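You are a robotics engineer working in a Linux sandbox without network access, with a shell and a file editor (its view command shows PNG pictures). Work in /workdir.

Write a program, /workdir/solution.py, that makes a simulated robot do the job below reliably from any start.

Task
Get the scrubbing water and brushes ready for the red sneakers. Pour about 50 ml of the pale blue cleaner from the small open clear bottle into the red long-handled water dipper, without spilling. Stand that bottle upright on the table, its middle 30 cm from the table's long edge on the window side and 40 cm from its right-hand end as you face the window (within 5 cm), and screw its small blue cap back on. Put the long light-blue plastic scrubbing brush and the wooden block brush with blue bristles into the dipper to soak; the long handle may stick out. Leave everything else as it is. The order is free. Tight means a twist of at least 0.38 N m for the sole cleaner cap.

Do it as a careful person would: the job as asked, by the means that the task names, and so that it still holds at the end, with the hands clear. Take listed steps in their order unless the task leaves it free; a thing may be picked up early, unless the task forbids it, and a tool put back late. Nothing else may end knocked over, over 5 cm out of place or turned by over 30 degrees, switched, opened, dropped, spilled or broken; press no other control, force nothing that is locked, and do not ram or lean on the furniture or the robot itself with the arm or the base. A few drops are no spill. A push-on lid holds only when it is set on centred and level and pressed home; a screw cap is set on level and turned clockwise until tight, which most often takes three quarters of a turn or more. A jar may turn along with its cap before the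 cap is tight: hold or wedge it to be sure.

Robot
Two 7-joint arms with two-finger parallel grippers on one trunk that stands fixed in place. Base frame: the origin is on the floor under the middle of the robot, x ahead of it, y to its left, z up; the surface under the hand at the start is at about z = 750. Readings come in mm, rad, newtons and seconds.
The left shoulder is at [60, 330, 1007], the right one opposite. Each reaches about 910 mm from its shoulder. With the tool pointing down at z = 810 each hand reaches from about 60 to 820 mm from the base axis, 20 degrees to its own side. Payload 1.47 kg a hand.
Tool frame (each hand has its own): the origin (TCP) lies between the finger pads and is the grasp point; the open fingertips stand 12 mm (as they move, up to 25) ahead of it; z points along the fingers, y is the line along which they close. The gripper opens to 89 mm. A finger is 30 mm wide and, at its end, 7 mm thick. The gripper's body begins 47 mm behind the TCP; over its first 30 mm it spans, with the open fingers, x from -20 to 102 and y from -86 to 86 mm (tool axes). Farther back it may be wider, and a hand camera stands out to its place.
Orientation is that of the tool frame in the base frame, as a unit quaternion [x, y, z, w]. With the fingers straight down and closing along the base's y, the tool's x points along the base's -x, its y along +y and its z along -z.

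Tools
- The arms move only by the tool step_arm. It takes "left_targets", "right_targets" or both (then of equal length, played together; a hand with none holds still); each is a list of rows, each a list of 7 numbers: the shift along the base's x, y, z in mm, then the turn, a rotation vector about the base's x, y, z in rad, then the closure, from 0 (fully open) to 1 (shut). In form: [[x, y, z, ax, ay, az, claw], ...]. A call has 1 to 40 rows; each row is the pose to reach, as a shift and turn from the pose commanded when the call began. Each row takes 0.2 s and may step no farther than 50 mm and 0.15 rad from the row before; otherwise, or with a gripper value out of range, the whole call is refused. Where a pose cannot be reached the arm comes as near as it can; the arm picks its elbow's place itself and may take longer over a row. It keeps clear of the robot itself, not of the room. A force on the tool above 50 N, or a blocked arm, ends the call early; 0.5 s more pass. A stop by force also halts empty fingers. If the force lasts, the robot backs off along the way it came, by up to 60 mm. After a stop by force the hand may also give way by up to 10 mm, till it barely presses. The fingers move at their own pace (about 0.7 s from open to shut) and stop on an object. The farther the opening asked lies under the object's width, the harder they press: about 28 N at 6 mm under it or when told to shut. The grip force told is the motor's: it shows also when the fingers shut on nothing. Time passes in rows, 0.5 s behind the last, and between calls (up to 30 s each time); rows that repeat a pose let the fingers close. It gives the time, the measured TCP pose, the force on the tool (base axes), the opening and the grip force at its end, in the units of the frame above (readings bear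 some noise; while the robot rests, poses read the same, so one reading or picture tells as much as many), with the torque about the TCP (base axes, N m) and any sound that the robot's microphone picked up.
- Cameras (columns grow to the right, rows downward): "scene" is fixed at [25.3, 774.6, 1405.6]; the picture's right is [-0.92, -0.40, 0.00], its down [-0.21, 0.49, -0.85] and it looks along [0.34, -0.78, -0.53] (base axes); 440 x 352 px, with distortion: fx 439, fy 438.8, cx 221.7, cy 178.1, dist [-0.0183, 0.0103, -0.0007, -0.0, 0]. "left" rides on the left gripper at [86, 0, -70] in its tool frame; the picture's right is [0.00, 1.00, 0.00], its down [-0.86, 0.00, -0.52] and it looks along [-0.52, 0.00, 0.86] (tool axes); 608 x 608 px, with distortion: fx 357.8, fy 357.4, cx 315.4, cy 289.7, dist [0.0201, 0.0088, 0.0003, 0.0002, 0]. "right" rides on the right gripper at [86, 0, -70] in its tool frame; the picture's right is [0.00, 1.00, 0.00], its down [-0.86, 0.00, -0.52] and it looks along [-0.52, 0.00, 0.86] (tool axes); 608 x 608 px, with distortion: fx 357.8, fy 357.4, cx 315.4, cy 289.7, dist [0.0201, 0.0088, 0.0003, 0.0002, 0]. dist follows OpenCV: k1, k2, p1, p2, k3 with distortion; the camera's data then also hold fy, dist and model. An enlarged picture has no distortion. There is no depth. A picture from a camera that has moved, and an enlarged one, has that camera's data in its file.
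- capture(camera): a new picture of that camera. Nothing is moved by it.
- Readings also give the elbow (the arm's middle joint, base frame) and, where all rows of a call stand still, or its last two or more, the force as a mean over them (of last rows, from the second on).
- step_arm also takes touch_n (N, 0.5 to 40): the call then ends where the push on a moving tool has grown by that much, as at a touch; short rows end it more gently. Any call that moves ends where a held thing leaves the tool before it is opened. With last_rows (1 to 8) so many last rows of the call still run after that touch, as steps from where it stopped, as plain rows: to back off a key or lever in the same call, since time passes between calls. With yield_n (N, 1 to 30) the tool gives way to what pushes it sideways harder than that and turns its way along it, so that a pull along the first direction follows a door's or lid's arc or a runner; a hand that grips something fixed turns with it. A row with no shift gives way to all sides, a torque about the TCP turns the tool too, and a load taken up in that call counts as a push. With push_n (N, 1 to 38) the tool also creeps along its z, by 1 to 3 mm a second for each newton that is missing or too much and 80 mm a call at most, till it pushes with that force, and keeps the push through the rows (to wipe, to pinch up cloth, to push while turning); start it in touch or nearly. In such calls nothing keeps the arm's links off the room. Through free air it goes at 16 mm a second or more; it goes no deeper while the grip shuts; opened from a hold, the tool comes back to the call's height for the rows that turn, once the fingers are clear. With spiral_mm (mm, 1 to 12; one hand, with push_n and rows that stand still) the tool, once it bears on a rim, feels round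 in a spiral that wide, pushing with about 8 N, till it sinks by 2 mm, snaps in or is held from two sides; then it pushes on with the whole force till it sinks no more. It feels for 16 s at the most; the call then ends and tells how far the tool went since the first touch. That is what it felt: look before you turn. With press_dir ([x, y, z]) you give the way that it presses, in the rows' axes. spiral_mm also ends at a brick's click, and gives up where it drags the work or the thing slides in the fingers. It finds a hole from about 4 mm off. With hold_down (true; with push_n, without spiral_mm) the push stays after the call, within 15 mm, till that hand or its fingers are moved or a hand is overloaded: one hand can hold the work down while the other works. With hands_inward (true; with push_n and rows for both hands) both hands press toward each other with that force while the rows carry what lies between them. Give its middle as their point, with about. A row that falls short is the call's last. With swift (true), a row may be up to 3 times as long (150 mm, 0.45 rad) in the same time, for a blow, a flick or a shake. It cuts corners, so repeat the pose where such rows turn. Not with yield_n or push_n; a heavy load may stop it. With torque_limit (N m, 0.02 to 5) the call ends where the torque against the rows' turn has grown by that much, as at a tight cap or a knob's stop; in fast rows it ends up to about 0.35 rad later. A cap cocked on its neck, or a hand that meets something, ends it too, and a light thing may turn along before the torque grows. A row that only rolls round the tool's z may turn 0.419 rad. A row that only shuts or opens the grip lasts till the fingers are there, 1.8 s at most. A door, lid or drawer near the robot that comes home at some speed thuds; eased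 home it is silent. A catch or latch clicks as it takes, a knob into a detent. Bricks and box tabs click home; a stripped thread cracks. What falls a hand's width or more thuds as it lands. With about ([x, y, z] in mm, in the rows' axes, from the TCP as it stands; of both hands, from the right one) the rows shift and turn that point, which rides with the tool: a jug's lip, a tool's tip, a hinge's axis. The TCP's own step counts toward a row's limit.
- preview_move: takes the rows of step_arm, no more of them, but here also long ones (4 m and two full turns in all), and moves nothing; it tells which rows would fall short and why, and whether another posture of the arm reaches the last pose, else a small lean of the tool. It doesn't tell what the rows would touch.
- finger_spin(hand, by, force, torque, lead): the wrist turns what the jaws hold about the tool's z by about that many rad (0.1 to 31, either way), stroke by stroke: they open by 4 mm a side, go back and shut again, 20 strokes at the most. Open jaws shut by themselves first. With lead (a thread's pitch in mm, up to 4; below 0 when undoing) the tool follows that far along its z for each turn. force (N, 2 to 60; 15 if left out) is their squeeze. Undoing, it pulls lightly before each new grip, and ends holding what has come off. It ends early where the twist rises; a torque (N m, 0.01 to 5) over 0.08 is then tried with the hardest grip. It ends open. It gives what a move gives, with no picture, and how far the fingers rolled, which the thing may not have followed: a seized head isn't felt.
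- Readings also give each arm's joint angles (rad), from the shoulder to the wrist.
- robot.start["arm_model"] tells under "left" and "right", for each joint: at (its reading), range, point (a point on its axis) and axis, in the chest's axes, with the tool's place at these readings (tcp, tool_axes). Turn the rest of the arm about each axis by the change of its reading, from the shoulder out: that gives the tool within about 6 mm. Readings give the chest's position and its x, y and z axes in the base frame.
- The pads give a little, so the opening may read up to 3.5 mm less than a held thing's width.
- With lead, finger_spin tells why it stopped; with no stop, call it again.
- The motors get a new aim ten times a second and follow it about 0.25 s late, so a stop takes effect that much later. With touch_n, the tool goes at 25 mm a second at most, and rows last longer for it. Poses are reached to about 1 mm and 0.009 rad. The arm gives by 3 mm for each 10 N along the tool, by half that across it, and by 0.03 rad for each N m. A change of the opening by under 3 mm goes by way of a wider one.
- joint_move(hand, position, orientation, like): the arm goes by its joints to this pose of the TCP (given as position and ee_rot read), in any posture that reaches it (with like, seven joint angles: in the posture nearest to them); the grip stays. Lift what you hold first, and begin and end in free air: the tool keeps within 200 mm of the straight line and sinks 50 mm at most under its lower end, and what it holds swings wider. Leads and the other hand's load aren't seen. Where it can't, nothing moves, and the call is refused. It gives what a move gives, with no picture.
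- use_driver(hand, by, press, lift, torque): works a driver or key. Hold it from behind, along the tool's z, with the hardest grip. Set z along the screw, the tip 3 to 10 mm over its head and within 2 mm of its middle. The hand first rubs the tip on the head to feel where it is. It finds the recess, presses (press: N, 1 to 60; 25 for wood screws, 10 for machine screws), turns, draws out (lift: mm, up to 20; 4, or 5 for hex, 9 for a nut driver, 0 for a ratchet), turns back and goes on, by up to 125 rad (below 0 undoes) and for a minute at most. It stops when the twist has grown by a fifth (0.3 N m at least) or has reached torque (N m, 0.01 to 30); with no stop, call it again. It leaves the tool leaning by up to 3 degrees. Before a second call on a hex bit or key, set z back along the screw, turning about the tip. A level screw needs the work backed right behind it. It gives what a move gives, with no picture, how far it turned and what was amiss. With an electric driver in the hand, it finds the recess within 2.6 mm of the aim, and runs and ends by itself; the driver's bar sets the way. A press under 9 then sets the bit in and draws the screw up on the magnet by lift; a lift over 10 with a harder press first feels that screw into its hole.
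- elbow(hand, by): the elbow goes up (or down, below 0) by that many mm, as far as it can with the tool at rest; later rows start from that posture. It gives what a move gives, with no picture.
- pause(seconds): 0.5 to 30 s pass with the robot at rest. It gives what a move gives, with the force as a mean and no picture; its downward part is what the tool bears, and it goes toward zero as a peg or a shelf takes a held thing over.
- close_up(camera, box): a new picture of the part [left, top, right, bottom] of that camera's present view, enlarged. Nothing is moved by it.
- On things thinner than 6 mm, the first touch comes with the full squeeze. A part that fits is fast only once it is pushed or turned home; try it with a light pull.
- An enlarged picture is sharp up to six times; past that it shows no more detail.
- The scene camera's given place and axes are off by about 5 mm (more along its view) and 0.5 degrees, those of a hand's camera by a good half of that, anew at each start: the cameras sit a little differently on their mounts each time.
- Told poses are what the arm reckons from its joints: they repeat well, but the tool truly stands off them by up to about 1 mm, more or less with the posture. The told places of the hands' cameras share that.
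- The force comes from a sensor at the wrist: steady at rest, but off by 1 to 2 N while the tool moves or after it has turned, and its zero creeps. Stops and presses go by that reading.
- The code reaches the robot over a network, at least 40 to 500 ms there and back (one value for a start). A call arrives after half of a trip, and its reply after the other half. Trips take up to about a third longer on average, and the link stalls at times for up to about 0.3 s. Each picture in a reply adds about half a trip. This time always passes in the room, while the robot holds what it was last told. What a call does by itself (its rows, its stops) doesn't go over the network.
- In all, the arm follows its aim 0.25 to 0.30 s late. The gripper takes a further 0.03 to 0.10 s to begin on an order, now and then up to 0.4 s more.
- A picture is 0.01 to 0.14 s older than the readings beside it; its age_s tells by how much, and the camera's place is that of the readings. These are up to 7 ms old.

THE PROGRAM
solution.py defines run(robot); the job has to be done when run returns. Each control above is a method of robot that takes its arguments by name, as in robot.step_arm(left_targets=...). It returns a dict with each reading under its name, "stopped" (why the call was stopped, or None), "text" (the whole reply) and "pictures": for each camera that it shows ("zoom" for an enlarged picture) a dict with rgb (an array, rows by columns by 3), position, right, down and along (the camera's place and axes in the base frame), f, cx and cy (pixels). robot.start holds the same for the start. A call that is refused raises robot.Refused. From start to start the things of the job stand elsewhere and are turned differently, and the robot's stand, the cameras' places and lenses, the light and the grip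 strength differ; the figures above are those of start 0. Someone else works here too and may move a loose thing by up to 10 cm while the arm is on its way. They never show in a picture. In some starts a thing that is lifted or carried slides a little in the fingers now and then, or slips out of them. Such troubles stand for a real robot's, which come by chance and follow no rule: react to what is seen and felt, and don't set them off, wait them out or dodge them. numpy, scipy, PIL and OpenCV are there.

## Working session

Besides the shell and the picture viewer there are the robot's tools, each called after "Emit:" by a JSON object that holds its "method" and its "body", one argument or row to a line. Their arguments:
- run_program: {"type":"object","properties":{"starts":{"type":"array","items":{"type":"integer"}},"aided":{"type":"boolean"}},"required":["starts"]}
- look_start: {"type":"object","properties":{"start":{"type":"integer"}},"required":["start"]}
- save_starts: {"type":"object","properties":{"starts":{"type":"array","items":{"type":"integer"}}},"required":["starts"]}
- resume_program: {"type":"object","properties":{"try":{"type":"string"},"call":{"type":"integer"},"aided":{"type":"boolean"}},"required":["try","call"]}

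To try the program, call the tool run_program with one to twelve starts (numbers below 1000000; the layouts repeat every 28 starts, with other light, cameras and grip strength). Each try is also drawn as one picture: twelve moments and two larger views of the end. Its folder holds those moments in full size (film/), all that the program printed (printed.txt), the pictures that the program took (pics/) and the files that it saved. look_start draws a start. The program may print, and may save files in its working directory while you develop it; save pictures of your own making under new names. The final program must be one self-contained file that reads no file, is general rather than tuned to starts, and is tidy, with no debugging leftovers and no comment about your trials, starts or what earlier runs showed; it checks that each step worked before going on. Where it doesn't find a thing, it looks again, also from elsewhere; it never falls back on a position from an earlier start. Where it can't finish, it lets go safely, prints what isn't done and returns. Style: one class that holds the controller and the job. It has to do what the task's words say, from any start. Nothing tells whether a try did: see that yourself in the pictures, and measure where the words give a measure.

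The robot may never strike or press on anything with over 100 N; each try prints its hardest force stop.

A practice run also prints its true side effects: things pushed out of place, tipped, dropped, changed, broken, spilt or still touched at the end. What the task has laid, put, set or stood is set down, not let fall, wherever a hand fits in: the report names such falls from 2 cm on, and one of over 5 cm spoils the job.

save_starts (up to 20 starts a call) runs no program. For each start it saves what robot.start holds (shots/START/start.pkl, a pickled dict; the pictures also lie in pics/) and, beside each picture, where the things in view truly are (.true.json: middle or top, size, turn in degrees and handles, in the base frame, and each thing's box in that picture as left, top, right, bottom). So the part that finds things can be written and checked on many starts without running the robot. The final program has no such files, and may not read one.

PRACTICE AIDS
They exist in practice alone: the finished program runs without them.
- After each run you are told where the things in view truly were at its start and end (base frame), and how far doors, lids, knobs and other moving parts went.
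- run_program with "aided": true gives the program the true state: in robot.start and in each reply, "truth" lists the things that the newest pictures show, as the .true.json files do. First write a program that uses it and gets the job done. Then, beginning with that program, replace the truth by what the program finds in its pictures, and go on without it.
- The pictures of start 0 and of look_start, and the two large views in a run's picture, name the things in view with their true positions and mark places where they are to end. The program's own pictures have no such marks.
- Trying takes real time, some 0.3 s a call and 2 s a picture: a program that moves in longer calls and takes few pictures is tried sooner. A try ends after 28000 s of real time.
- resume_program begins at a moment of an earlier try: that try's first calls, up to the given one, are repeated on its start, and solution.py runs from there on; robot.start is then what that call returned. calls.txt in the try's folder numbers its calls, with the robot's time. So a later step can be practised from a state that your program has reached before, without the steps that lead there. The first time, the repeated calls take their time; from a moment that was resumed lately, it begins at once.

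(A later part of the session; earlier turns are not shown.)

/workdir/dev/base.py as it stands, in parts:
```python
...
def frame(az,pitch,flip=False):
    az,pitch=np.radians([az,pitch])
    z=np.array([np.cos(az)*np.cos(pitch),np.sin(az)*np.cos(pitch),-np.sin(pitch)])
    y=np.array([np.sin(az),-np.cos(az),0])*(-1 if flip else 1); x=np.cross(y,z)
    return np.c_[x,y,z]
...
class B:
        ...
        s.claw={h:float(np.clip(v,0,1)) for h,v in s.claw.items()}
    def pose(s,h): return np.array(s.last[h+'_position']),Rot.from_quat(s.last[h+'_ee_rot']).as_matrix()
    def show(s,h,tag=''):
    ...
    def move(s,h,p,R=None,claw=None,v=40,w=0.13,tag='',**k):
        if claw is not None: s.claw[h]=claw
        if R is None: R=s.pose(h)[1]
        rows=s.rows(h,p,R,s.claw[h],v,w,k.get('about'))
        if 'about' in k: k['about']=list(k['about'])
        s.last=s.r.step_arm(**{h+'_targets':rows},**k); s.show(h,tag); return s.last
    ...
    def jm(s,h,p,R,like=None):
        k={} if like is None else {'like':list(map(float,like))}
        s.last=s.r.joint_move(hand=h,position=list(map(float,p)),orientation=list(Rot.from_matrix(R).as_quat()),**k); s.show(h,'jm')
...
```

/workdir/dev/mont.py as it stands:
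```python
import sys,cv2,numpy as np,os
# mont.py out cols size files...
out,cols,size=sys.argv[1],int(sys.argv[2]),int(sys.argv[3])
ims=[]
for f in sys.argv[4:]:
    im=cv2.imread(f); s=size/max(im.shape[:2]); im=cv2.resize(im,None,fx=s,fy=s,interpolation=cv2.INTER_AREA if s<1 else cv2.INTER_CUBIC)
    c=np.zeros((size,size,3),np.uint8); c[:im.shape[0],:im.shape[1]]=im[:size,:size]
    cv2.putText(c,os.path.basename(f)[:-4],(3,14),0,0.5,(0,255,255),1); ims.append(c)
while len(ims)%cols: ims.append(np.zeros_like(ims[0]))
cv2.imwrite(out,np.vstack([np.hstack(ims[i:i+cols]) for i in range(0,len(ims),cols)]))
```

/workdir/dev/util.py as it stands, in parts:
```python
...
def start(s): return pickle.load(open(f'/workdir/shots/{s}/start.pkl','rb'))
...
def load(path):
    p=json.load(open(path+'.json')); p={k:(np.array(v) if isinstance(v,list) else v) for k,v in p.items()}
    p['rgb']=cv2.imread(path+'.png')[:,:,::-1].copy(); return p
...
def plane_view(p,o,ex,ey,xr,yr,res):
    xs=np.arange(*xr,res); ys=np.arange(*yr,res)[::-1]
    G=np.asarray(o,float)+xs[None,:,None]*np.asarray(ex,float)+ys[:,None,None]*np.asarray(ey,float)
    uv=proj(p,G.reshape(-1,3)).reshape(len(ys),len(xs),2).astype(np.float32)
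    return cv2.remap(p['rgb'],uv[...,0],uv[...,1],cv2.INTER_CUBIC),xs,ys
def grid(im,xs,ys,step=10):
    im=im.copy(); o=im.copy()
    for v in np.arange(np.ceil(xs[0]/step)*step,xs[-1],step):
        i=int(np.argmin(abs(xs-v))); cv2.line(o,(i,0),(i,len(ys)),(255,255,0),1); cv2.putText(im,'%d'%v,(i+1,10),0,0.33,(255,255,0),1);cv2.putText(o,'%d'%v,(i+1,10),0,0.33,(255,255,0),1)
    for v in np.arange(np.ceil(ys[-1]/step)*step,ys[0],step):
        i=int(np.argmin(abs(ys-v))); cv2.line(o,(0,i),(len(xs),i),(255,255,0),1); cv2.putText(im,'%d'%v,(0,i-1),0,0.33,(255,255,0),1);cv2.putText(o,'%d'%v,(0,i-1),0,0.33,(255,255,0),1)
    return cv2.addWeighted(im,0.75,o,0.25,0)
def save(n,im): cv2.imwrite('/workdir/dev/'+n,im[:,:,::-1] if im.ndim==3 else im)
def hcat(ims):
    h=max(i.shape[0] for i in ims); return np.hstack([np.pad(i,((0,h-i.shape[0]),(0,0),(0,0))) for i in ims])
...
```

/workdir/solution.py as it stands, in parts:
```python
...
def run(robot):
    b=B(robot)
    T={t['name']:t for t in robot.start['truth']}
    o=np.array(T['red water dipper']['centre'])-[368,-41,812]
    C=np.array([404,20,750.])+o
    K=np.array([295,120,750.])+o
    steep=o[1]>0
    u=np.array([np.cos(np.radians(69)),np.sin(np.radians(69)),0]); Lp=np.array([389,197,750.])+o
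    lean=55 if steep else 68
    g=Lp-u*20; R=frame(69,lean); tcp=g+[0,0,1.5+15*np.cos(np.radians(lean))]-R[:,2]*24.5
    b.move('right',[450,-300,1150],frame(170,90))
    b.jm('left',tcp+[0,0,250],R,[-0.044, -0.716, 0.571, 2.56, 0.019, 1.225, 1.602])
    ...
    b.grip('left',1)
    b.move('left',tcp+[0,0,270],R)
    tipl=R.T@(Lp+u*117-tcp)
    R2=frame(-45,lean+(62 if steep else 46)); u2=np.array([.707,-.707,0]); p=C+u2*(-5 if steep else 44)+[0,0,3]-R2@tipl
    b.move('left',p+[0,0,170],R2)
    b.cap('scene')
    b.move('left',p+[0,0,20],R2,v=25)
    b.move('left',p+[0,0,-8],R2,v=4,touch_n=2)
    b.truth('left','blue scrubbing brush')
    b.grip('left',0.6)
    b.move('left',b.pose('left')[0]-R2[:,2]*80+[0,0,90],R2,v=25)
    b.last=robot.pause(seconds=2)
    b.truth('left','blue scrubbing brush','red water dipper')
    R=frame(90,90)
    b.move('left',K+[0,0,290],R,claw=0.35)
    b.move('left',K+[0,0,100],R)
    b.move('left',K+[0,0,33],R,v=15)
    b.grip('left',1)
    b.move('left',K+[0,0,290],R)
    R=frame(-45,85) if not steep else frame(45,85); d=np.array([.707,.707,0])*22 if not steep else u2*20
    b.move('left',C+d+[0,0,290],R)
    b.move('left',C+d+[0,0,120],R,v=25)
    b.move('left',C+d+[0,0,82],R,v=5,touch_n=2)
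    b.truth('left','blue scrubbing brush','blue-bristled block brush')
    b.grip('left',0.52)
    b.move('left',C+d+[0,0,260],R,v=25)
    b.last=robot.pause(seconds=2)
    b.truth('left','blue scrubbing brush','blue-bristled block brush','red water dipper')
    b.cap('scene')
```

View /workdir/dev/v.png

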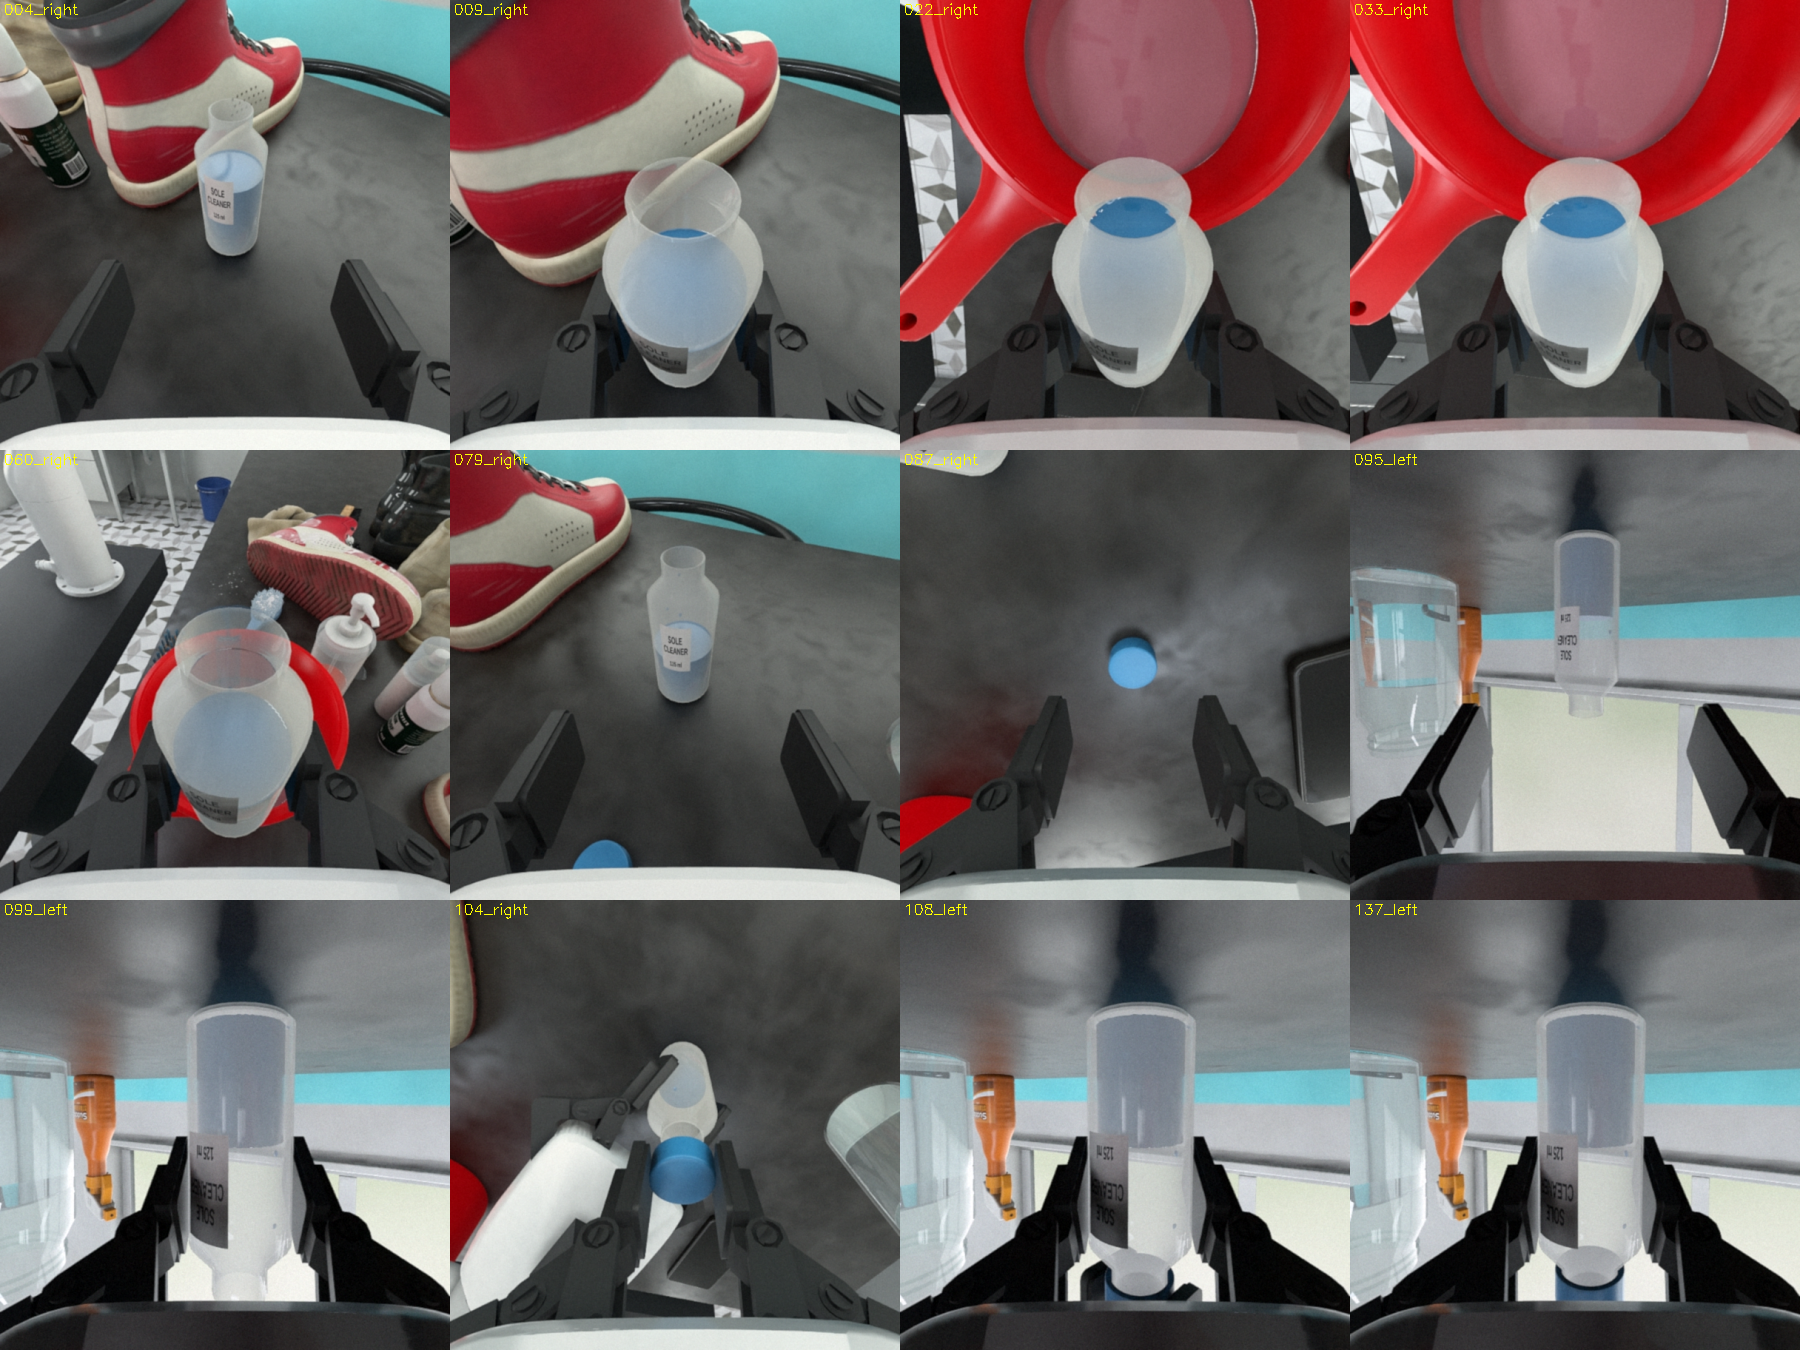

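```bash
cd /workdir/dev; cat > t.py <<'E'
from util import *
p=load('/workdir/runs/007_start0/pics/099_left')
c=np.array([657,-215,750.]); d=c-p['position']; d[2]=0; print(np.linalg.norm(d),p['position']); d/=np.linalg.norm(d); ex=np.array([d[1],-d[0],0])
im,xs,ys=plane_view(p,c,ex,[0,0,1],(-35,35),(-12,125),0.15)
p2=load('/workdir/runs/007_start0/pics/095_left')
d=c-p2['position']; d[2]=0; print(np.linalg.norm(d),p2['position']); d/=np.linalg.norm(d); ex=np.array([d[1],-d[0],0])
im2,xs,ys=plane_view(p2,c,ex,[0,0,1],(-35,35),(-12,125),0.15)
p3=load('/workdir/runs/005_start0/pics/080_zoom')
d=c-p3['position']; d[2]=0; print(np.linalg.norm(d),p3['position']); d/=np.linalg.norm(d); ex=np.array([d[1],-d[0],0])
im3,xs,ys=plane_view(p3,c,ex,[0,0,1],(-35,35),(-12,125),0.15)
save('v.png',hcat([grid(im,xs,ys),grid(im2,xs,ys),grid(im3,xs,ys)]))
for I,h in((im,25),(im3,50)):
    r=np.argmin(abs(ys-h)); row=I[r-15:r+15].astype(float).mean(0); b=row[:,2]-row[:,0]; g=np.gradient(b); l=np.gradient(row.sum(1))
    print('blue edges',xs[g.argmax()],xs[g.argmin()],'lum',xs[l[:150].argmax()],xs[300+l[300:].argmin()])
E
python3 t.py
```

```text
109.27726204476389 [ 557.6 -169.6  778.4]
180.5541746955744 [ 493.5 -138.4  814.9]
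132.69853051183347 [ 536.1 -269.7  938.7]
blue edges 19.89999999999948 -24.3500000000001 lum -23.750000000000107 32.64999999999935
blue edges 4.449999999999626 -16.850000000000172 lum -23.45000000000011 20.79999999999947
```

View /workdir/dev/v.png

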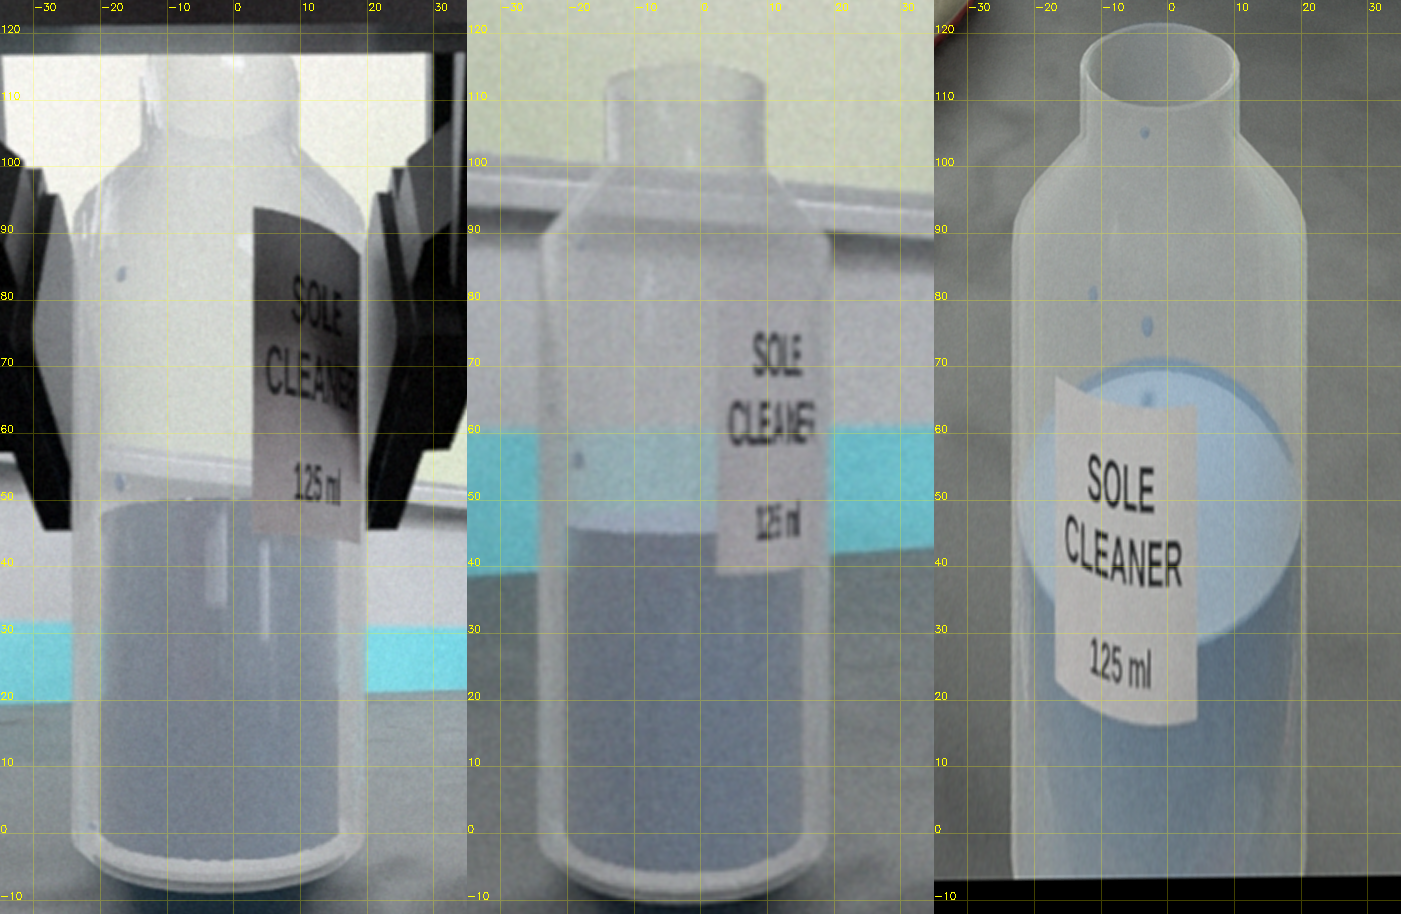

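```bash
cd /workdir; cat dev/base.py > solution.py; cat >> solution.py <<'E'

NAMES={'sole cleaner bottle':'bottle','sole cleaner cap':'cap','red water dipper':'dipper','blue scrubbing brush':'long','blue-bristled block brush':'block'}
def run(robot):
    b=B(robot); b.show=lambda *a:None
    T={}; log=[]
    def note(tr,h):
        for t in tr:
            o=T.get(t['name'])
            if o and 'centre' in t and np.linalg.norm(np.subtract(t['centre'],o['centre']))>4: print('MOVED',t['name'],o['centre'],t['centre'],o.get('yaw'),t.get('yaw'),'t',b.last['t'],h,b.last[h+'_position'])
            T[t['name']]=t
    def cap(h):
        r=robot.capture(camera=h); note(r['truth'],h); log.append({NAMES[k]:v for k,v in T.items() if k in NAMES})
    note(robot.start['truth'],'left')
    c=lambda n:np.r_[T[n]['centre'][:2],750.]
    b.jm('right',[560,-130,1150],frame(0,59),[0.4,0,0,1.5,0,1.2,0.4]); cap('right')
    b.move('right',[600,-430,1150]); cap('right')
    b.jm('left',[520,100,1150],frame(0,59),[-0.4,0,0,1.5,0,1.2,-0.4]); cap('left')
    b.move('left',[340,220,1150],frame(-30,62)); cap('left')
    R=frame(90,90); b.move('left',c('blue-bristled block brush')+[0,0,290],R,claw=0.35); cap('left')
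    b.move('left',c('blue-bristled block brush')+[0,0,150],R); cap('left')
    b.move('left',b.pose('left')[0]+[0,0,140])
    R=frame(69,70); b.move('left',c('blue scrubbing brush')+[-10,-27,290],R,claw=0.5); cap('left')
    b.move('left',c('blue scrubbing brush')+[-10,-27,150],R); cap('left')
    b.move('left',[340,220,1150])
    R=frame(-10,90); b.move('right',c('sole cleaner cap')+[0,0,290],R,claw=0.35); cap('right')
    b.move('right',c('sole cleaner cap')+[0,0,110],R); cap('right')
    b.move('right',b.pose('right')[0]+[0,0,220],claw=0)
    R=frame(55,20); o=np.array([0,0,50])-R[:,2]*100
    b.jm('right',c('sole cleaner bottle')+o+[0,0,220],R,[0.03,0.3,0.23,2.12,2.55,0.76,-2.7]); cap('right')
    b.move('right',c('sole cleaner bottle')+o,R); cap('right')
    cap('left')
    json.dump(log,open('log.json','w')); print(b.last['t'])
E
```

```text
(no output)
```

Emit:
{"method": "run_program", "body": {
  "starts": [1,2,4,6,7,8],
  "aided": true
}}

```text
start 1: the program ran to its end; ended at 42 s after 28 calls; force stops 0; side effects: none; picture: runs/010_start1/film.png
truly, at the start (base frame, mm): sole cleaner bottle middle [509.0, -139.0, 808.0], turned 142.0 degrees; red water dipper middle [318.0, -41.0, 812.0], turned -125.0 degrees; right table top top [556.0, -380.0, 750.0], turned -90.0 degrees; blue scrubbing brush middle [339.0, 197.0, 765.0], turned -111.0 degrees; blue-bristled block brush middle [245.0, 120.0, 771.0], turned -90.0 degrees; soap pump middle [449.0, 102.0, 912.0], slid to -0.0 (shut 0.0, open 10.0); pump top middle [448.0, 106.0, 823.0], turned -90.0 degrees; white spray cap middle [539.0, 68.0, 867.0], turned -102.0 degrees; white cleaner spray button middle [542.0, 111.0, 856.0], slid to -0.0 (shut 0.0, open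 4.0); clear spray cap middle [542.0, 111.0, 848.0], turned -90.0 degrees; soap pump bottle middle [448.0, 106.0, 813.0], turned -90.0 degrees; waterproofing spray can middle [539.0, 68.0, 805.0], turned -102.0 degrees; white cleaner spray middle [542.0, 111.0, 798.0], turned -90.0 degrees; right red sneaker middle [485.0, 353.0, 801.0], turned -41.0 degrees; sole cleaner cap middle [470.0, -230.0, 757.0], turned -90.0 degrees; outer lace end middle [661.0, 194.0, 788.0]
truly, at the end (base frame, mm): sole cleaner bottle middle [509.0, -139.0, 808.0], turned 142.0 degrees; red water dipper middle [318.0, -41.0, 812.0], turned -125.0 degrees; right table top top [556.0, -380.0, 750.0], turned -90.0 degrees; blue scrubbing brush middle [339.0, 197.0, 765.0], turned -111.0 degrees; blue-bristled block brush middle [245.0, 120.0, 771.0], turned -90.0 degrees; sole cleaner cap middle [470.0, -230.0, 757.0], turned -90.0 degrees; phone middle [346.0, -352.0, 755.0], turned -95.0 degrees; glass jar middle [615.0, -415.0, 836.0], turned -90.0 degrees; soap pump middle [449.0, 102.0, 912.0], slid to -0.0 (shut 0.0, open 10.0); waterproofing spray can middle [539.0, 68.0, 805.0], turned -102.0 degrees; white spray cap middle [539.0, 68.0, 867.0], turned -102.0 degrees; pump top middle [448.0, 106.0, 823.0], turned -90.0 degrees; soap pump bottle middle [448.0, 106.0, 813.0], turned -90.0 degrees; left red sneaker middle [704.0, 6.0, 834.0], turned 5.0 degrees; clear spray cap middle [542.0, 111.0, 848.0], turned -90.0 degrees; white cleaner spray button middle [542.0, 111.0, 856.0], slid to -0.0 (shut 0.0, open 4.0)
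truly, parts that move: soap pump slides from 0 (shut) to 10 (open) mm: -0 at the start, -0 to -0 on the way, -0 at the end; white cleaner spray button slides from 0 (shut) to 4 (open) mm: -0 at the start, -0 to -0 on the way, -0 at the end; small spray bottle trigger turns from 0 (shut) to 20 (open) degrees: -0 at the start, -0 to -0 on the way, -0 at the end
41.5

start 2: the program ran to its end; ended at 37 s after 28 calls; force stops 0; side effects: none; picture: runs/010_start2/film.png
truly, at the start (base frame, mm): sole cleaner bottle middle [640.0, -82.0, 808.0], turned 104.0 degrees; red water dipper middle [368.0, 9.0, 812.0], turned -125.0 degrees; right table top top [606.0, -330.0, 750.0], turned -90.0 degrees; blue scrubbing brush middle [389.0, 247.0, 765.0], turned -111.0 degrees; blue-bristled block brush middle [295.0, 170.0, 771.0], turned -90.0 degrees; soap pump middle [499.0, 152.0, 912.0], slid to -0.0 (shut 0.0, open 10.0); pump top middle [498.0, 156.0, 823.0], turned -90.0 degrees; white spray cap middle [589.0, 118.0, 867.0], turned -102.0 degrees; soap pump bottle middle [498.0, 156.0, 813.0], turned -90.0 degrees; white cleaner spray button middle [592.0, 161.0, 856.0], slid to -0.0 (shut 0.0, open 4.0); clear spray cap middle [592.0, 161.0, 848.0], turned -90.0 degrees
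truly, at the end (base frame, mm): sole cleaner bottle middle [640.0, -82.0, 808.0], turned 104.0 degrees; red water dipper middle [368.0, 9.0, 812.0], turned -125.0 degrees; blue scrubbing brush middle [389.0, 247.0, 765.0], turned -111.0 degrees; blue-bristled block brush middle [295.0, 170.0, 771.0], turned -90.0 degrees; sole cleaner cap middle [520.0, -180.0, 757.0], turned -90.0 degrees; glass jar middle [665.0, -365.0, 836.0], turned -90.0 degrees; phone middle [396.0, -302.0, 755.0], turned -95.0 degrees; left red sneaker middle [754.0, 56.0, 834.0], turned 5.0 degrees; waterproofing spray can middle [589.0, 118.0, 805.0], turned -102.0 degrees; white spray cap middle [589.0, 118.0, 867.0], turned -102.0 degrees; soap pump middle [499.0, 152.0, 912.0], slid to -0.0 (shut 0.0, open 10.0); clear spray cap middle [592.0, 161.0, 848.0], turned -90.0 degrees; white cleaner spray button middle [592.0, 161.0, 856.0], slid to -0.0 (shut 0.0, open 4.0); white cleaner spray middle [592.0, 161.0, 798.0], turned -90.0 degrees; pump top middle [498.0, 156.0, 823.0], turned -90.0 degrees; soap pump bottle middle [498.0, 156.0, 813.0], turned -90.0 degrees
truly, parts that move: soap pump slides from 0 (shut) to 10 (open) mm: -0 at the start, -0 to -0 on the way, -0 at the end; white cleaner spray button slides from 0 (shut) to 4 (open) mm: -0 at the start, -0 to -0 on the way, -0 at the end; small spray bottle trigger turns from 0 (shut) to 20 (open) degrees: -0 at the start, -0 to -0 on the way, -0 at the end
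36.9

start 4: the program ran to its end; ended at 51 s after 28 calls; force stops 0; side effects: none; picture: runs/010_start4/film.png
truly, at the start (base frame, mm): sole cleaner bottle middle [638.0, -64.0, 808.0], turned -115.0 degrees; red water dipper middle [368.0, 9.0, 812.0], turned -125.0 degrees; right table top top [606.0, -330.0, 750.0], turned -90.0 degrees; blue scrubbing brush middle [389.0, 247.0, 765.0], turned -111.0 degrees; blue-bristled block brush middle [295.0, 170.0, 771.0], turned -90.0 degrees; soap pump middle [499.0, 152.0, 912.0], slid to -0.0 (shut 0.0, open 10.0); pump top middle [498.0, 156.0, 823.0], turned -90.0 degrees; white spray cap middle [589.0, 118.0, 867.0], turned -102.0 degrees; soap pump bottle middle [498.0, 156.0, 813.0], turned -90.0 degrees; white cleaner spray button middle [592.0, 161.0, 856.0], slid to -0.0 (shut 0.0, open 4.0); clear spray cap middle [592.0, 161.0, 848.0], turned -90.0 degrees; waterproofing spray can middle [589.0, 118.0, 805.0], turned -102.0 degrees; white cleaner spray middle [592.0, 161.0, 798.0], turned -90.0 degrees
truly, at the end (base frame, mm): sole cleaner bottle middle [638.0, -64.0, 808.0], turned -115.0 degrees; red water dipper middle [368.0, 9.0, 812.0], turned -125.0 degrees; blue scrubbing brush middle [389.0, 247.0, 765.0], turned -111.0 degrees; blue-bristled block brush middle [295.0, 170.0, 771.0], turned -90.0 degrees; sole cleaner cap middle [520.0, -180.0, 757.0], turned -90.0 degrees; glass jar middle [665.0, -365.0, 836.0], turned -90.0 degrees; left red sneaker middle [754.0, 56.0, 834.0], turned 5.0 degrees; phone middle [396.0, -302.0, 755.0], turned -95.0 degrees; waterproofing spray can middle [589.0, 118.0, 805.0], turned -102.0 degrees; white spray cap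 middle [589.0, 118.0, 867.0], turned -102.0 degrees; soap pump middle [499.0, 152.0, 912.0], slid to -0.0 (shut 0.0, open 10.0); clear spray cap middle [592.0, 161.0, 848.0], turned -90.0 degrees; white cleaner spray button middle [592.0, 161.0, 856.0], slid to -0.0 (shut 0.0, open 4.0); white cleaner spray middle [592.0, 161.0, 798.0], turned -90.0 degrees; soap pump bottle middle [498.0, 156.0, 813.0], turned -90.0 degrees; pump top middle [498.0, 156.0, 823.0], turned -90.0 degrees
truly, parts that move: soap pump slides from 0 (shut) to 10 (open) mm: -0 at the start, -0 to -0 on the way, -0 at the end; white cleaner spray button slides from 0 (shut) to 4 (open) mm: -0 at the start, -0 to -0 on the way, -0 at the end; small spray bottle trigger turns from 0 (shut) to 20 (open) degrees: -0 at the start, -0 to -0 on the way, -0 at the end
49.6

start 6: the program ran to its end; ended at 37 s after 28 calls; force stops 0; side effects: none; picture: runs/010_start6/film.png
truly, at the start (base frame, mm): sole cleaner bottle middle [571.0, -190.0, 808.0], turned 136.0 degrees; red water dipper middle [318.0, -91.0, 812.0], turned -125.0 degrees; right table top top [556.0, -430.0, 750.0], turned -90.0 degrees; blue scrubbing brush middle [339.0, 147.0, 765.0], turned -111.0 degrees; blue-bristled block brush middle [245.0, 70.0, 771.0], turned -90.0 degrees; soap pump middle [449.0, 52.0, 912.0], slid to -0.0 (shut 0.0, open 10.0); pump top middle [448.0, 56.0, 823.0], turned -90.0 degrees; white spray cap middle [539.0, 18.0, 867.0], turned -102.0 degrees; white cleaner spray button middle [542.0, 61.0, 856.0], slid to -0.0 (shut 0.0, open 4.0); clear spray cap middle [542.0, 61.0, 848.0], turned -90.0 degrees; soap pump bottle middle [448.0, 56.0, 813.0],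 turned -90.0 degrees; waterproofing spray can middle [539.0, 18.0, 805.0], turned -102.0 degrees; white cleaner spray middle [542.0, 61.0, 798.0], turned -90.0 degrees; right red sneaker middle [485.0, 303.0, 801.0], turned -41.0 degrees; sole cleaner cap middle [470.0, -280.0, 757.0], turned -90.0 degrees; outer lace end middle [661.0, 144.0, 788.0]
truly, at the end (base frame, mm): sole cleaner bottle middle [571.0, -190.0, 808.0], turned 136.0 degrees; red water dipper middle [318.0, -91.0, 812.0], turned -125.0 degrees; right table top top [556.0, -430.0, 750.0], turned -90.0 degrees; blue scrubbing brush middle [339.0, 147.0, 765.0], turned -111.0 degrees; blue-bristled block brush middle [245.0, 70.0, 771.0], turned -90.0 degrees; sole cleaner cap middle [470.0, -280.0, 757.0], turned -90.0 degrees; glass jar middle [615.0, -465.0, 836.0], turned -90.0 degrees; phone middle [346.0, -402.0, 755.0], turned -95.0 degrees; waterproofing spray can middle [539.0, 18.0, 805.0], turned -102.0 degrees; white spray cap middle [539.0, 18.0, 867.0], turned -102.0 degrees; left red sneaker middle [704.0, -44.0, 834.0], turned 5.0 degrees; soap pump middle [449.0, 52.0, 912.0], slid to -0.0 (shut 0.0, open 10.0); clear spray cap middle [542.0, 61.0, 848.0], turned -90.0 degrees; white cleaner spray button middle [542.0, 61.0, 856.0], slid to -0.0 (shut 0.0, open 4.0); soap pump bottle middle [448.0, 56.0, 813.0], turned -90.0 degrees; white cleaner spray middle [542.0, 61.0, 798.0], turned -90.0 degrees
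truly, parts that move: soap pump slides from 0 (shut) to 10 (open) mm: -0 at the start, -0 to -0 on the way, -0 at the end; white cleaner spray button slides from 0 (shut) to 4 (open) mm: -0 at the start, -0 to -0 on the way, -0 at the end; small spray bottle trigger turns from 0 (shut) to 20 (open) degrees: -0 at the start, -0 to -0 on the way, -0 at the end
36.8

start 7: the program ran to its end; ended at 41 s after 28 calls; force stops 0; side effects: none; picture: runs/010_start7/film.png
truly, at the start (base frame, mm): sole cleaner bottle middle [553.0, -195.0, 808.0], turned -138.0 degrees; red water dipper middle [318.0, -91.0, 812.0], turned -125.0 degrees; right table top top [556.0, -430.0, 750.0], turned -90.0 degrees; blue scrubbing brush middle [339.0, 147.0, 765.0], turned -111.0 degrees; blue-bristled block brush middle [245.0, 70.0, 771.0], turned -90.0 degrees; soap pump middle [449.0, 52.0, 912.0], slid to -0.0 (shut 0.0, open 10.0); pump top middle [448.0, 56.0, 823.0], turned -90.0 degrees; white spray cap middle [539.0, 18.0, 867.0], turned -102.0 degrees; white cleaner spray button middle [542.0, 61.0, 856.0], slid to -0.0 (shut 0.0, open 4.0); clear spray cap middle [542.0, 61.0, 848.0], turned -90.0 degrees; soap pump bottle middle [448.0, 56.0, 813.0], turned -90.0 degrees; waterproofing spray can middle [539.0, 18.0, 805.0], turned -102.0 degrees; white cleaner spray middle [542.0, 61.0, 798.0], turned -90.0 degrees; right red sneaker middle [485.0, 304.0, 801.0], turned -41.0 degrees; outer lace end middle [661.0, 144.0, 788.0]; left red sneaker middle [704.0, -44.0, 834.0], turned 5.0 degrees
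truly, at the end (base frame, mm): sole cleaner bottle middle [553.0, -195.0, 808.0], turned -138.0 degrees; red water dipper middle [318.0, -91.0, 812.0], turned -125.0 degrees; right table top top [556.0, -430.0, 750.0], turned -90.0 degrees; blue scrubbing brush middle [339.0, 147.0, 765.0], turned -111.0 degrees; blue-bristled block brush middle [245.0, 70.0, 771.0], turned -90.0 degrees; sole cleaner cap middle [470.0, -280.0, 757.0], turned -90.0 degrees; phone middle [346.0, -402.0, 755.0], turned -95.0 degrees; glass jar middle [615.0, -465.0, 836.0], turned -90.0 degrees; waterproofing spray can middle [539.0, 18.0, 805.0], turned -102.0 degrees; white spray cap middle [539.0, 18.0, 867.0], turned -102.0 degrees; left red sneaker middle [704.0, -44.0, 834.0], turned 5.0 degrees; soap pump middle [449.0, 52.0, 912.0], slid to -0.0 (shut 0.0, open 10.0); soap pump bottle middle [448.0, 56.0, 813.0], turned -90.0 degrees; pump top middle [448.0, 56.0, 823.0], turned -90.0 degrees; clear spray cap middle [542.0, 61.0, 848.0], turned -90.0 degrees; white cleaner spray button middle [542.0, 61.0, 856.0], slid to -0.0 (shut 0.0, open 4.0)
truly, parts that move: soap pump slides from 0 (shut) to 10 (open) mm: -0 at the start, -0 to -0 on the way, -0 at the end; white cleaner spray button slides from 0 (shut) to 4 (open) mm: -0 at the start, -0 to -0 on the way, -0 at the end; small spray bottle trigger turns from 0 (shut) to 20 (open) degrees: -0 at the start, -0 to -0 on the way, -0 at the end
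40.0

start 8: the program ran to its end; ended at 45 s after 28 calls; force stops 0; side effects: none; picture: runs/010_start8/film.png
truly, at the start (base frame, mm): sole cleaner bottle middle [541.0, -196.0, 808.0], turned 49.0 degrees; red water dipper middle [318.0, -91.0, 812.0], turned -125.0 degrees; right table top top [556.0, -430.0, 750.0], turned -90.0 degrees; blue scrubbing brush middle [339.0, 147.0, 765.0], turned -111.0 degrees; blue-bristled block brush middle [245.0, 70.0, 771.0], turned -90.0 degrees; soap pump middle [449.0, 52.0, 912.0], slid to -0.0 (shut 0.0, open 10.0); pump top middle [448.0, 56.0, 823.0], turned -90.0 degrees; white spray cap middle [539.0, 18.0, 867.0], turned -102.0 degrees; white cleaner spray button middle [542.0, 61.0, 856.0], slid to -0.0 (shut 0.0, open 4.0); clear spray cap middle [542.0, 61.0, 848.0], turned -90.0 degrees; soap pump bottle middle [448.0, 56.0, 813.0], turned -90.0 degrees; waterproofing spray can middle [539.0, 18.0, 805.0], turned -102.0 degrees; white cleaner spray middle [542.0, 61.0, 798.0], turned -90.0 degrees; right red sneaker middle [485.0, 303.0, 801.0], turned -41.0 degrees; outer lace end middle [661.0, 144.0, 788.0]; left red sneaker middle [704.0, -44.0, 834.0], turned 5.0 degrees
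truly, at the end (base frame, mm): sole cleaner bottle middle [541.0, -196.0, 808.0], turned 49.0 degrees; red water dipper middle [318.0, -91.0, 812.0], turned -125.0 degrees; right table top top [556.0, -430.0, 750.0], turned -90.0 degrees; blue scrubbing brush middle [339.0, 147.0, 765.0], turned -111.0 degrees; blue-bristled block brush middle [245.0, 70.0, 771.0], turned -90.0 degrees; sole cleaner cap middle [470.0, -280.0, 757.0], turned -90.0 degrees; phone middle [346.0, -402.0, 755.0], turned -95.0 degrees; glass jar middle [615.0, -465.0, 836.0], turned -90.0 degrees; waterproofing spray can middle [539.0, 18.0, 805.0], turned -102.0 degrees; white spray cap middle [539.0, 18.0, 867.0], turned -102.0 degrees; soap pump middle [449.0, 52.0, 912.0], slid to -0.0 (shut 0.0, open 10.0); left red sneaker middle [704.0, -44.0, 834.0], turned 5.0 degrees; soap pump bottle middle [448.0, 56.0, 813.0], turned -90.0 degrees; pump top middle [448.0, 56.0, 823.0], turned -90.0 degrees; clear spray cap middle [542.0, 61.0, 848.0], turned -90.0 degrees; white cleaner spray button middle [542.0, 61.0, 856.0], slid to -0.0 (shut 0.0, open 4.0)
truly, parts that move: soap pump slides from 0 (shut) to 10 (open) mm: -0 at the start, -0 to -0 on the way, -0 at the end; white cleaner spray button slides from 0 (shut) to 4 (open) mm: -0 at the start, -0 to -0 on the way, -0 at the end; small spray bottle trigger turns from 0 (shut) to 20 (open) degrees: -0 at the start, -0 to -0 on the way, -0 at the end
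44.2
```

```bash
cd /workdir; ls runs/010_start1/pics | grep png | tr '\n' ' '; F=""; for n in 008_left 012_left 017_left 027_right; do for s in 1 2 4 6 7 8; do F="$F runs/010_start$s/pics/$n.png"; done; done; python3 dev/mont.py dev/v.png 6 330 $F
```

```text
000_left.png 000_right.png 000_scene.png 002_right.png 005_right.png 007_left.png 010_left.png 012_left.png 015_left.png 018_left.png 021_left.png 024_right.png 027_right.png 031_right.png 033_right.png 034_left.png [ WARN:0@0.007] global loadsave.cpp:275 findDecoder imread_('runs/010_start1/pics/008_left.png'): can't open/read file: check file path/integrity
Traceback (most recent call last):
  File "/workdir/dev/mont.py", line 6, in <module>
    im=cv2.imread(f); s=size/max(im.shape[:2]); im=cv2.resize(im,None,fx=s,fy=s,interpolation=cv2.INTER_AREA if s<1 else cv2.INTER_CUBIC)
                                 ^^^^^^^^
AttributeError: 'NoneType' object has no attribute 'shape'
```

View /workdir/dev/v.png

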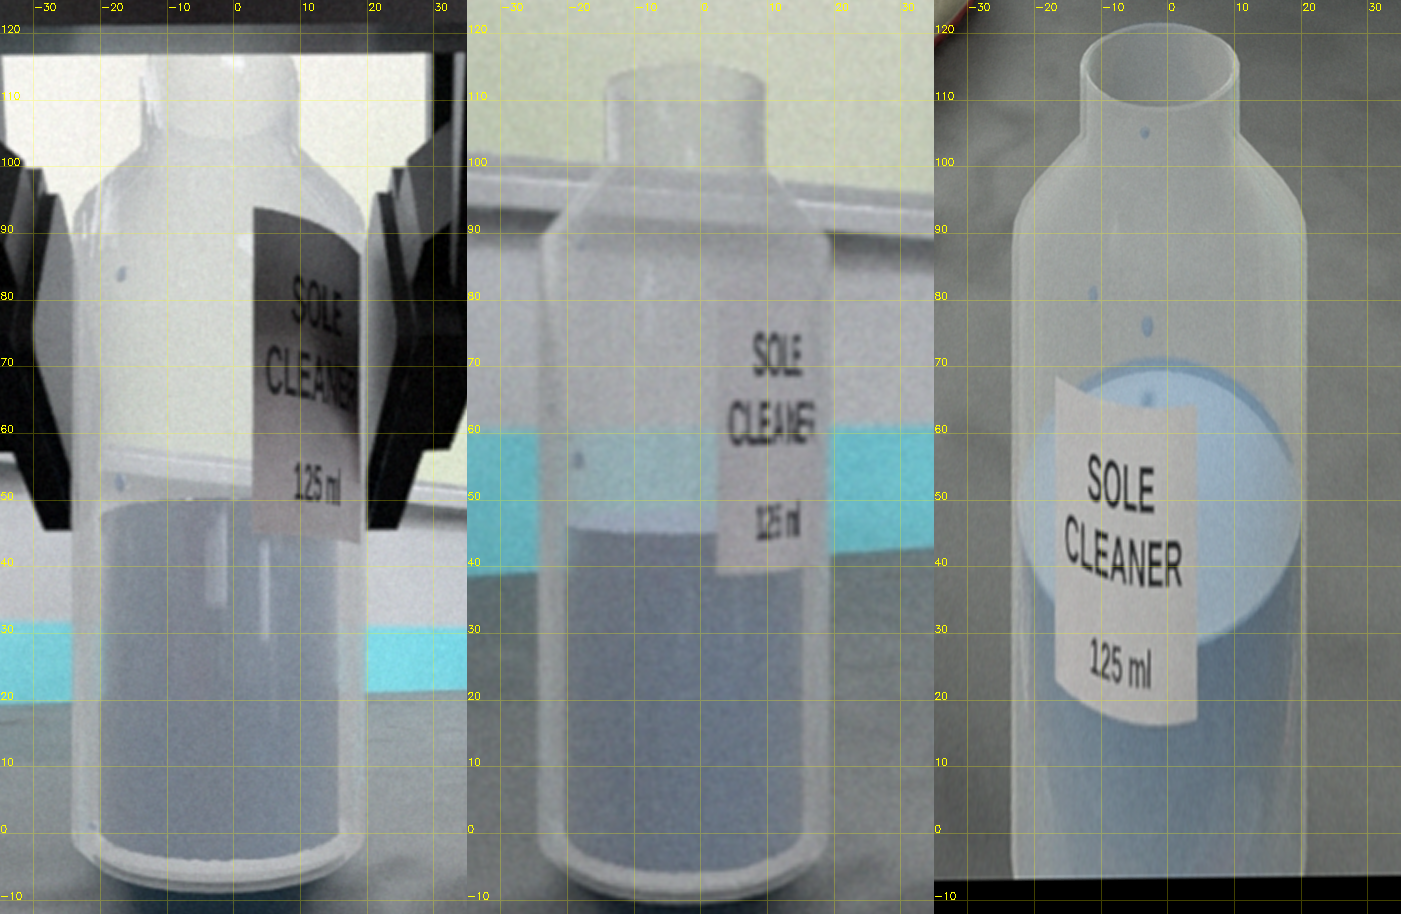

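```bash
cd /workdir; rm dev/v.png; F=""; for n in 010_left 015_left 021_left 033_right; do for s in 1 2 4 6 7 8; do F="$F runs/010_start$s/pics/$n.png"; done; done; python3 dev/mont.py dev/v.png 6 330 $F
```

```text
[ WARN:0@0.166] global loadsave.cpp:275 findDecoder imread_('runs/010_start2/pics/021_left.png'): can't open/read file: check file path/integrity
Traceback (most recent call last):
  File "/workdir/dev/mont.py", line 6, in <module>
    im=cv2.imread(f); s=size/max(im.shape[:2]); im=cv2.resize(im,None,fx=s,fy=s,interpolation=cv2.INTER_AREA if s<1 else cv2.INTER_CUBIC)
                                 ^^^^^^^^
AttributeError: 'NoneType' object has no attribute 'shape'
```

View /workdir/dev/v.png

```text
The path /workdir/dev/v.png does not exist. Please provide a valid path.
```

```bash
cd /workdir/dev; ls ../runs/010_start2/pics | grep png | tr '\n' ' '; cat >> util.py <<'E'
def pics(run):
    return [f[:-4] for f in sorted(glob.glob(f'/workdir/runs/{run}/pics/*.png')) if not os.path.basename(f).startswith('000')]
def runs(prefix): return sorted((os.path.basename(d) for d in glob.glob(f'/workdir/runs/{prefix}*')),key=lambda r:(r[:3],int(r.split('start')[1])))
def mont(ims,cols,size,name='v.png',labels=None):
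    out=[]
    for i,im in enumerate(ims):
        if im.ndim==2: im=np.dstack([im]*3)
        im=np.clip(im,0,255).astype(np.uint8); s=size/max(im.shape[:2]); im=cv2.resize(im,None,fx=s,fy=s,interpolation=cv2.INTER_AREA if s<1 else cv2.INTER_CUBIC)
        c=np.zeros((size,size,3),np.uint8); c[:im.shape[0],:im.shape[1]]=im[:size,:size]
        if labels: cv2.putText(c,labels[i],(3,12),0,0.42,(255,255,0),1)
        out.append(c)
    while len(out)%cols: out.append(np.zeros_like(out[0]))
    save(name,np.vstack([np.hstack(out[i:i+cols]) for i in range(0,len(out),cols)]))
E
python3 -c "
from util import *
mont([load(pics(r)[i])['rgb'] for i in (3,5,7,11) for r in runs('010')],6,330)"
```

```text
000_left.png 000_right.png 000_scene.png 002_right.png 005_right.png 007_left.png 010_left.png 012_left.png 015_left.png 018_left.png 020_left.png 024_right.png 026_right.png 030_right.png 033_right.png 034_left.png 
```

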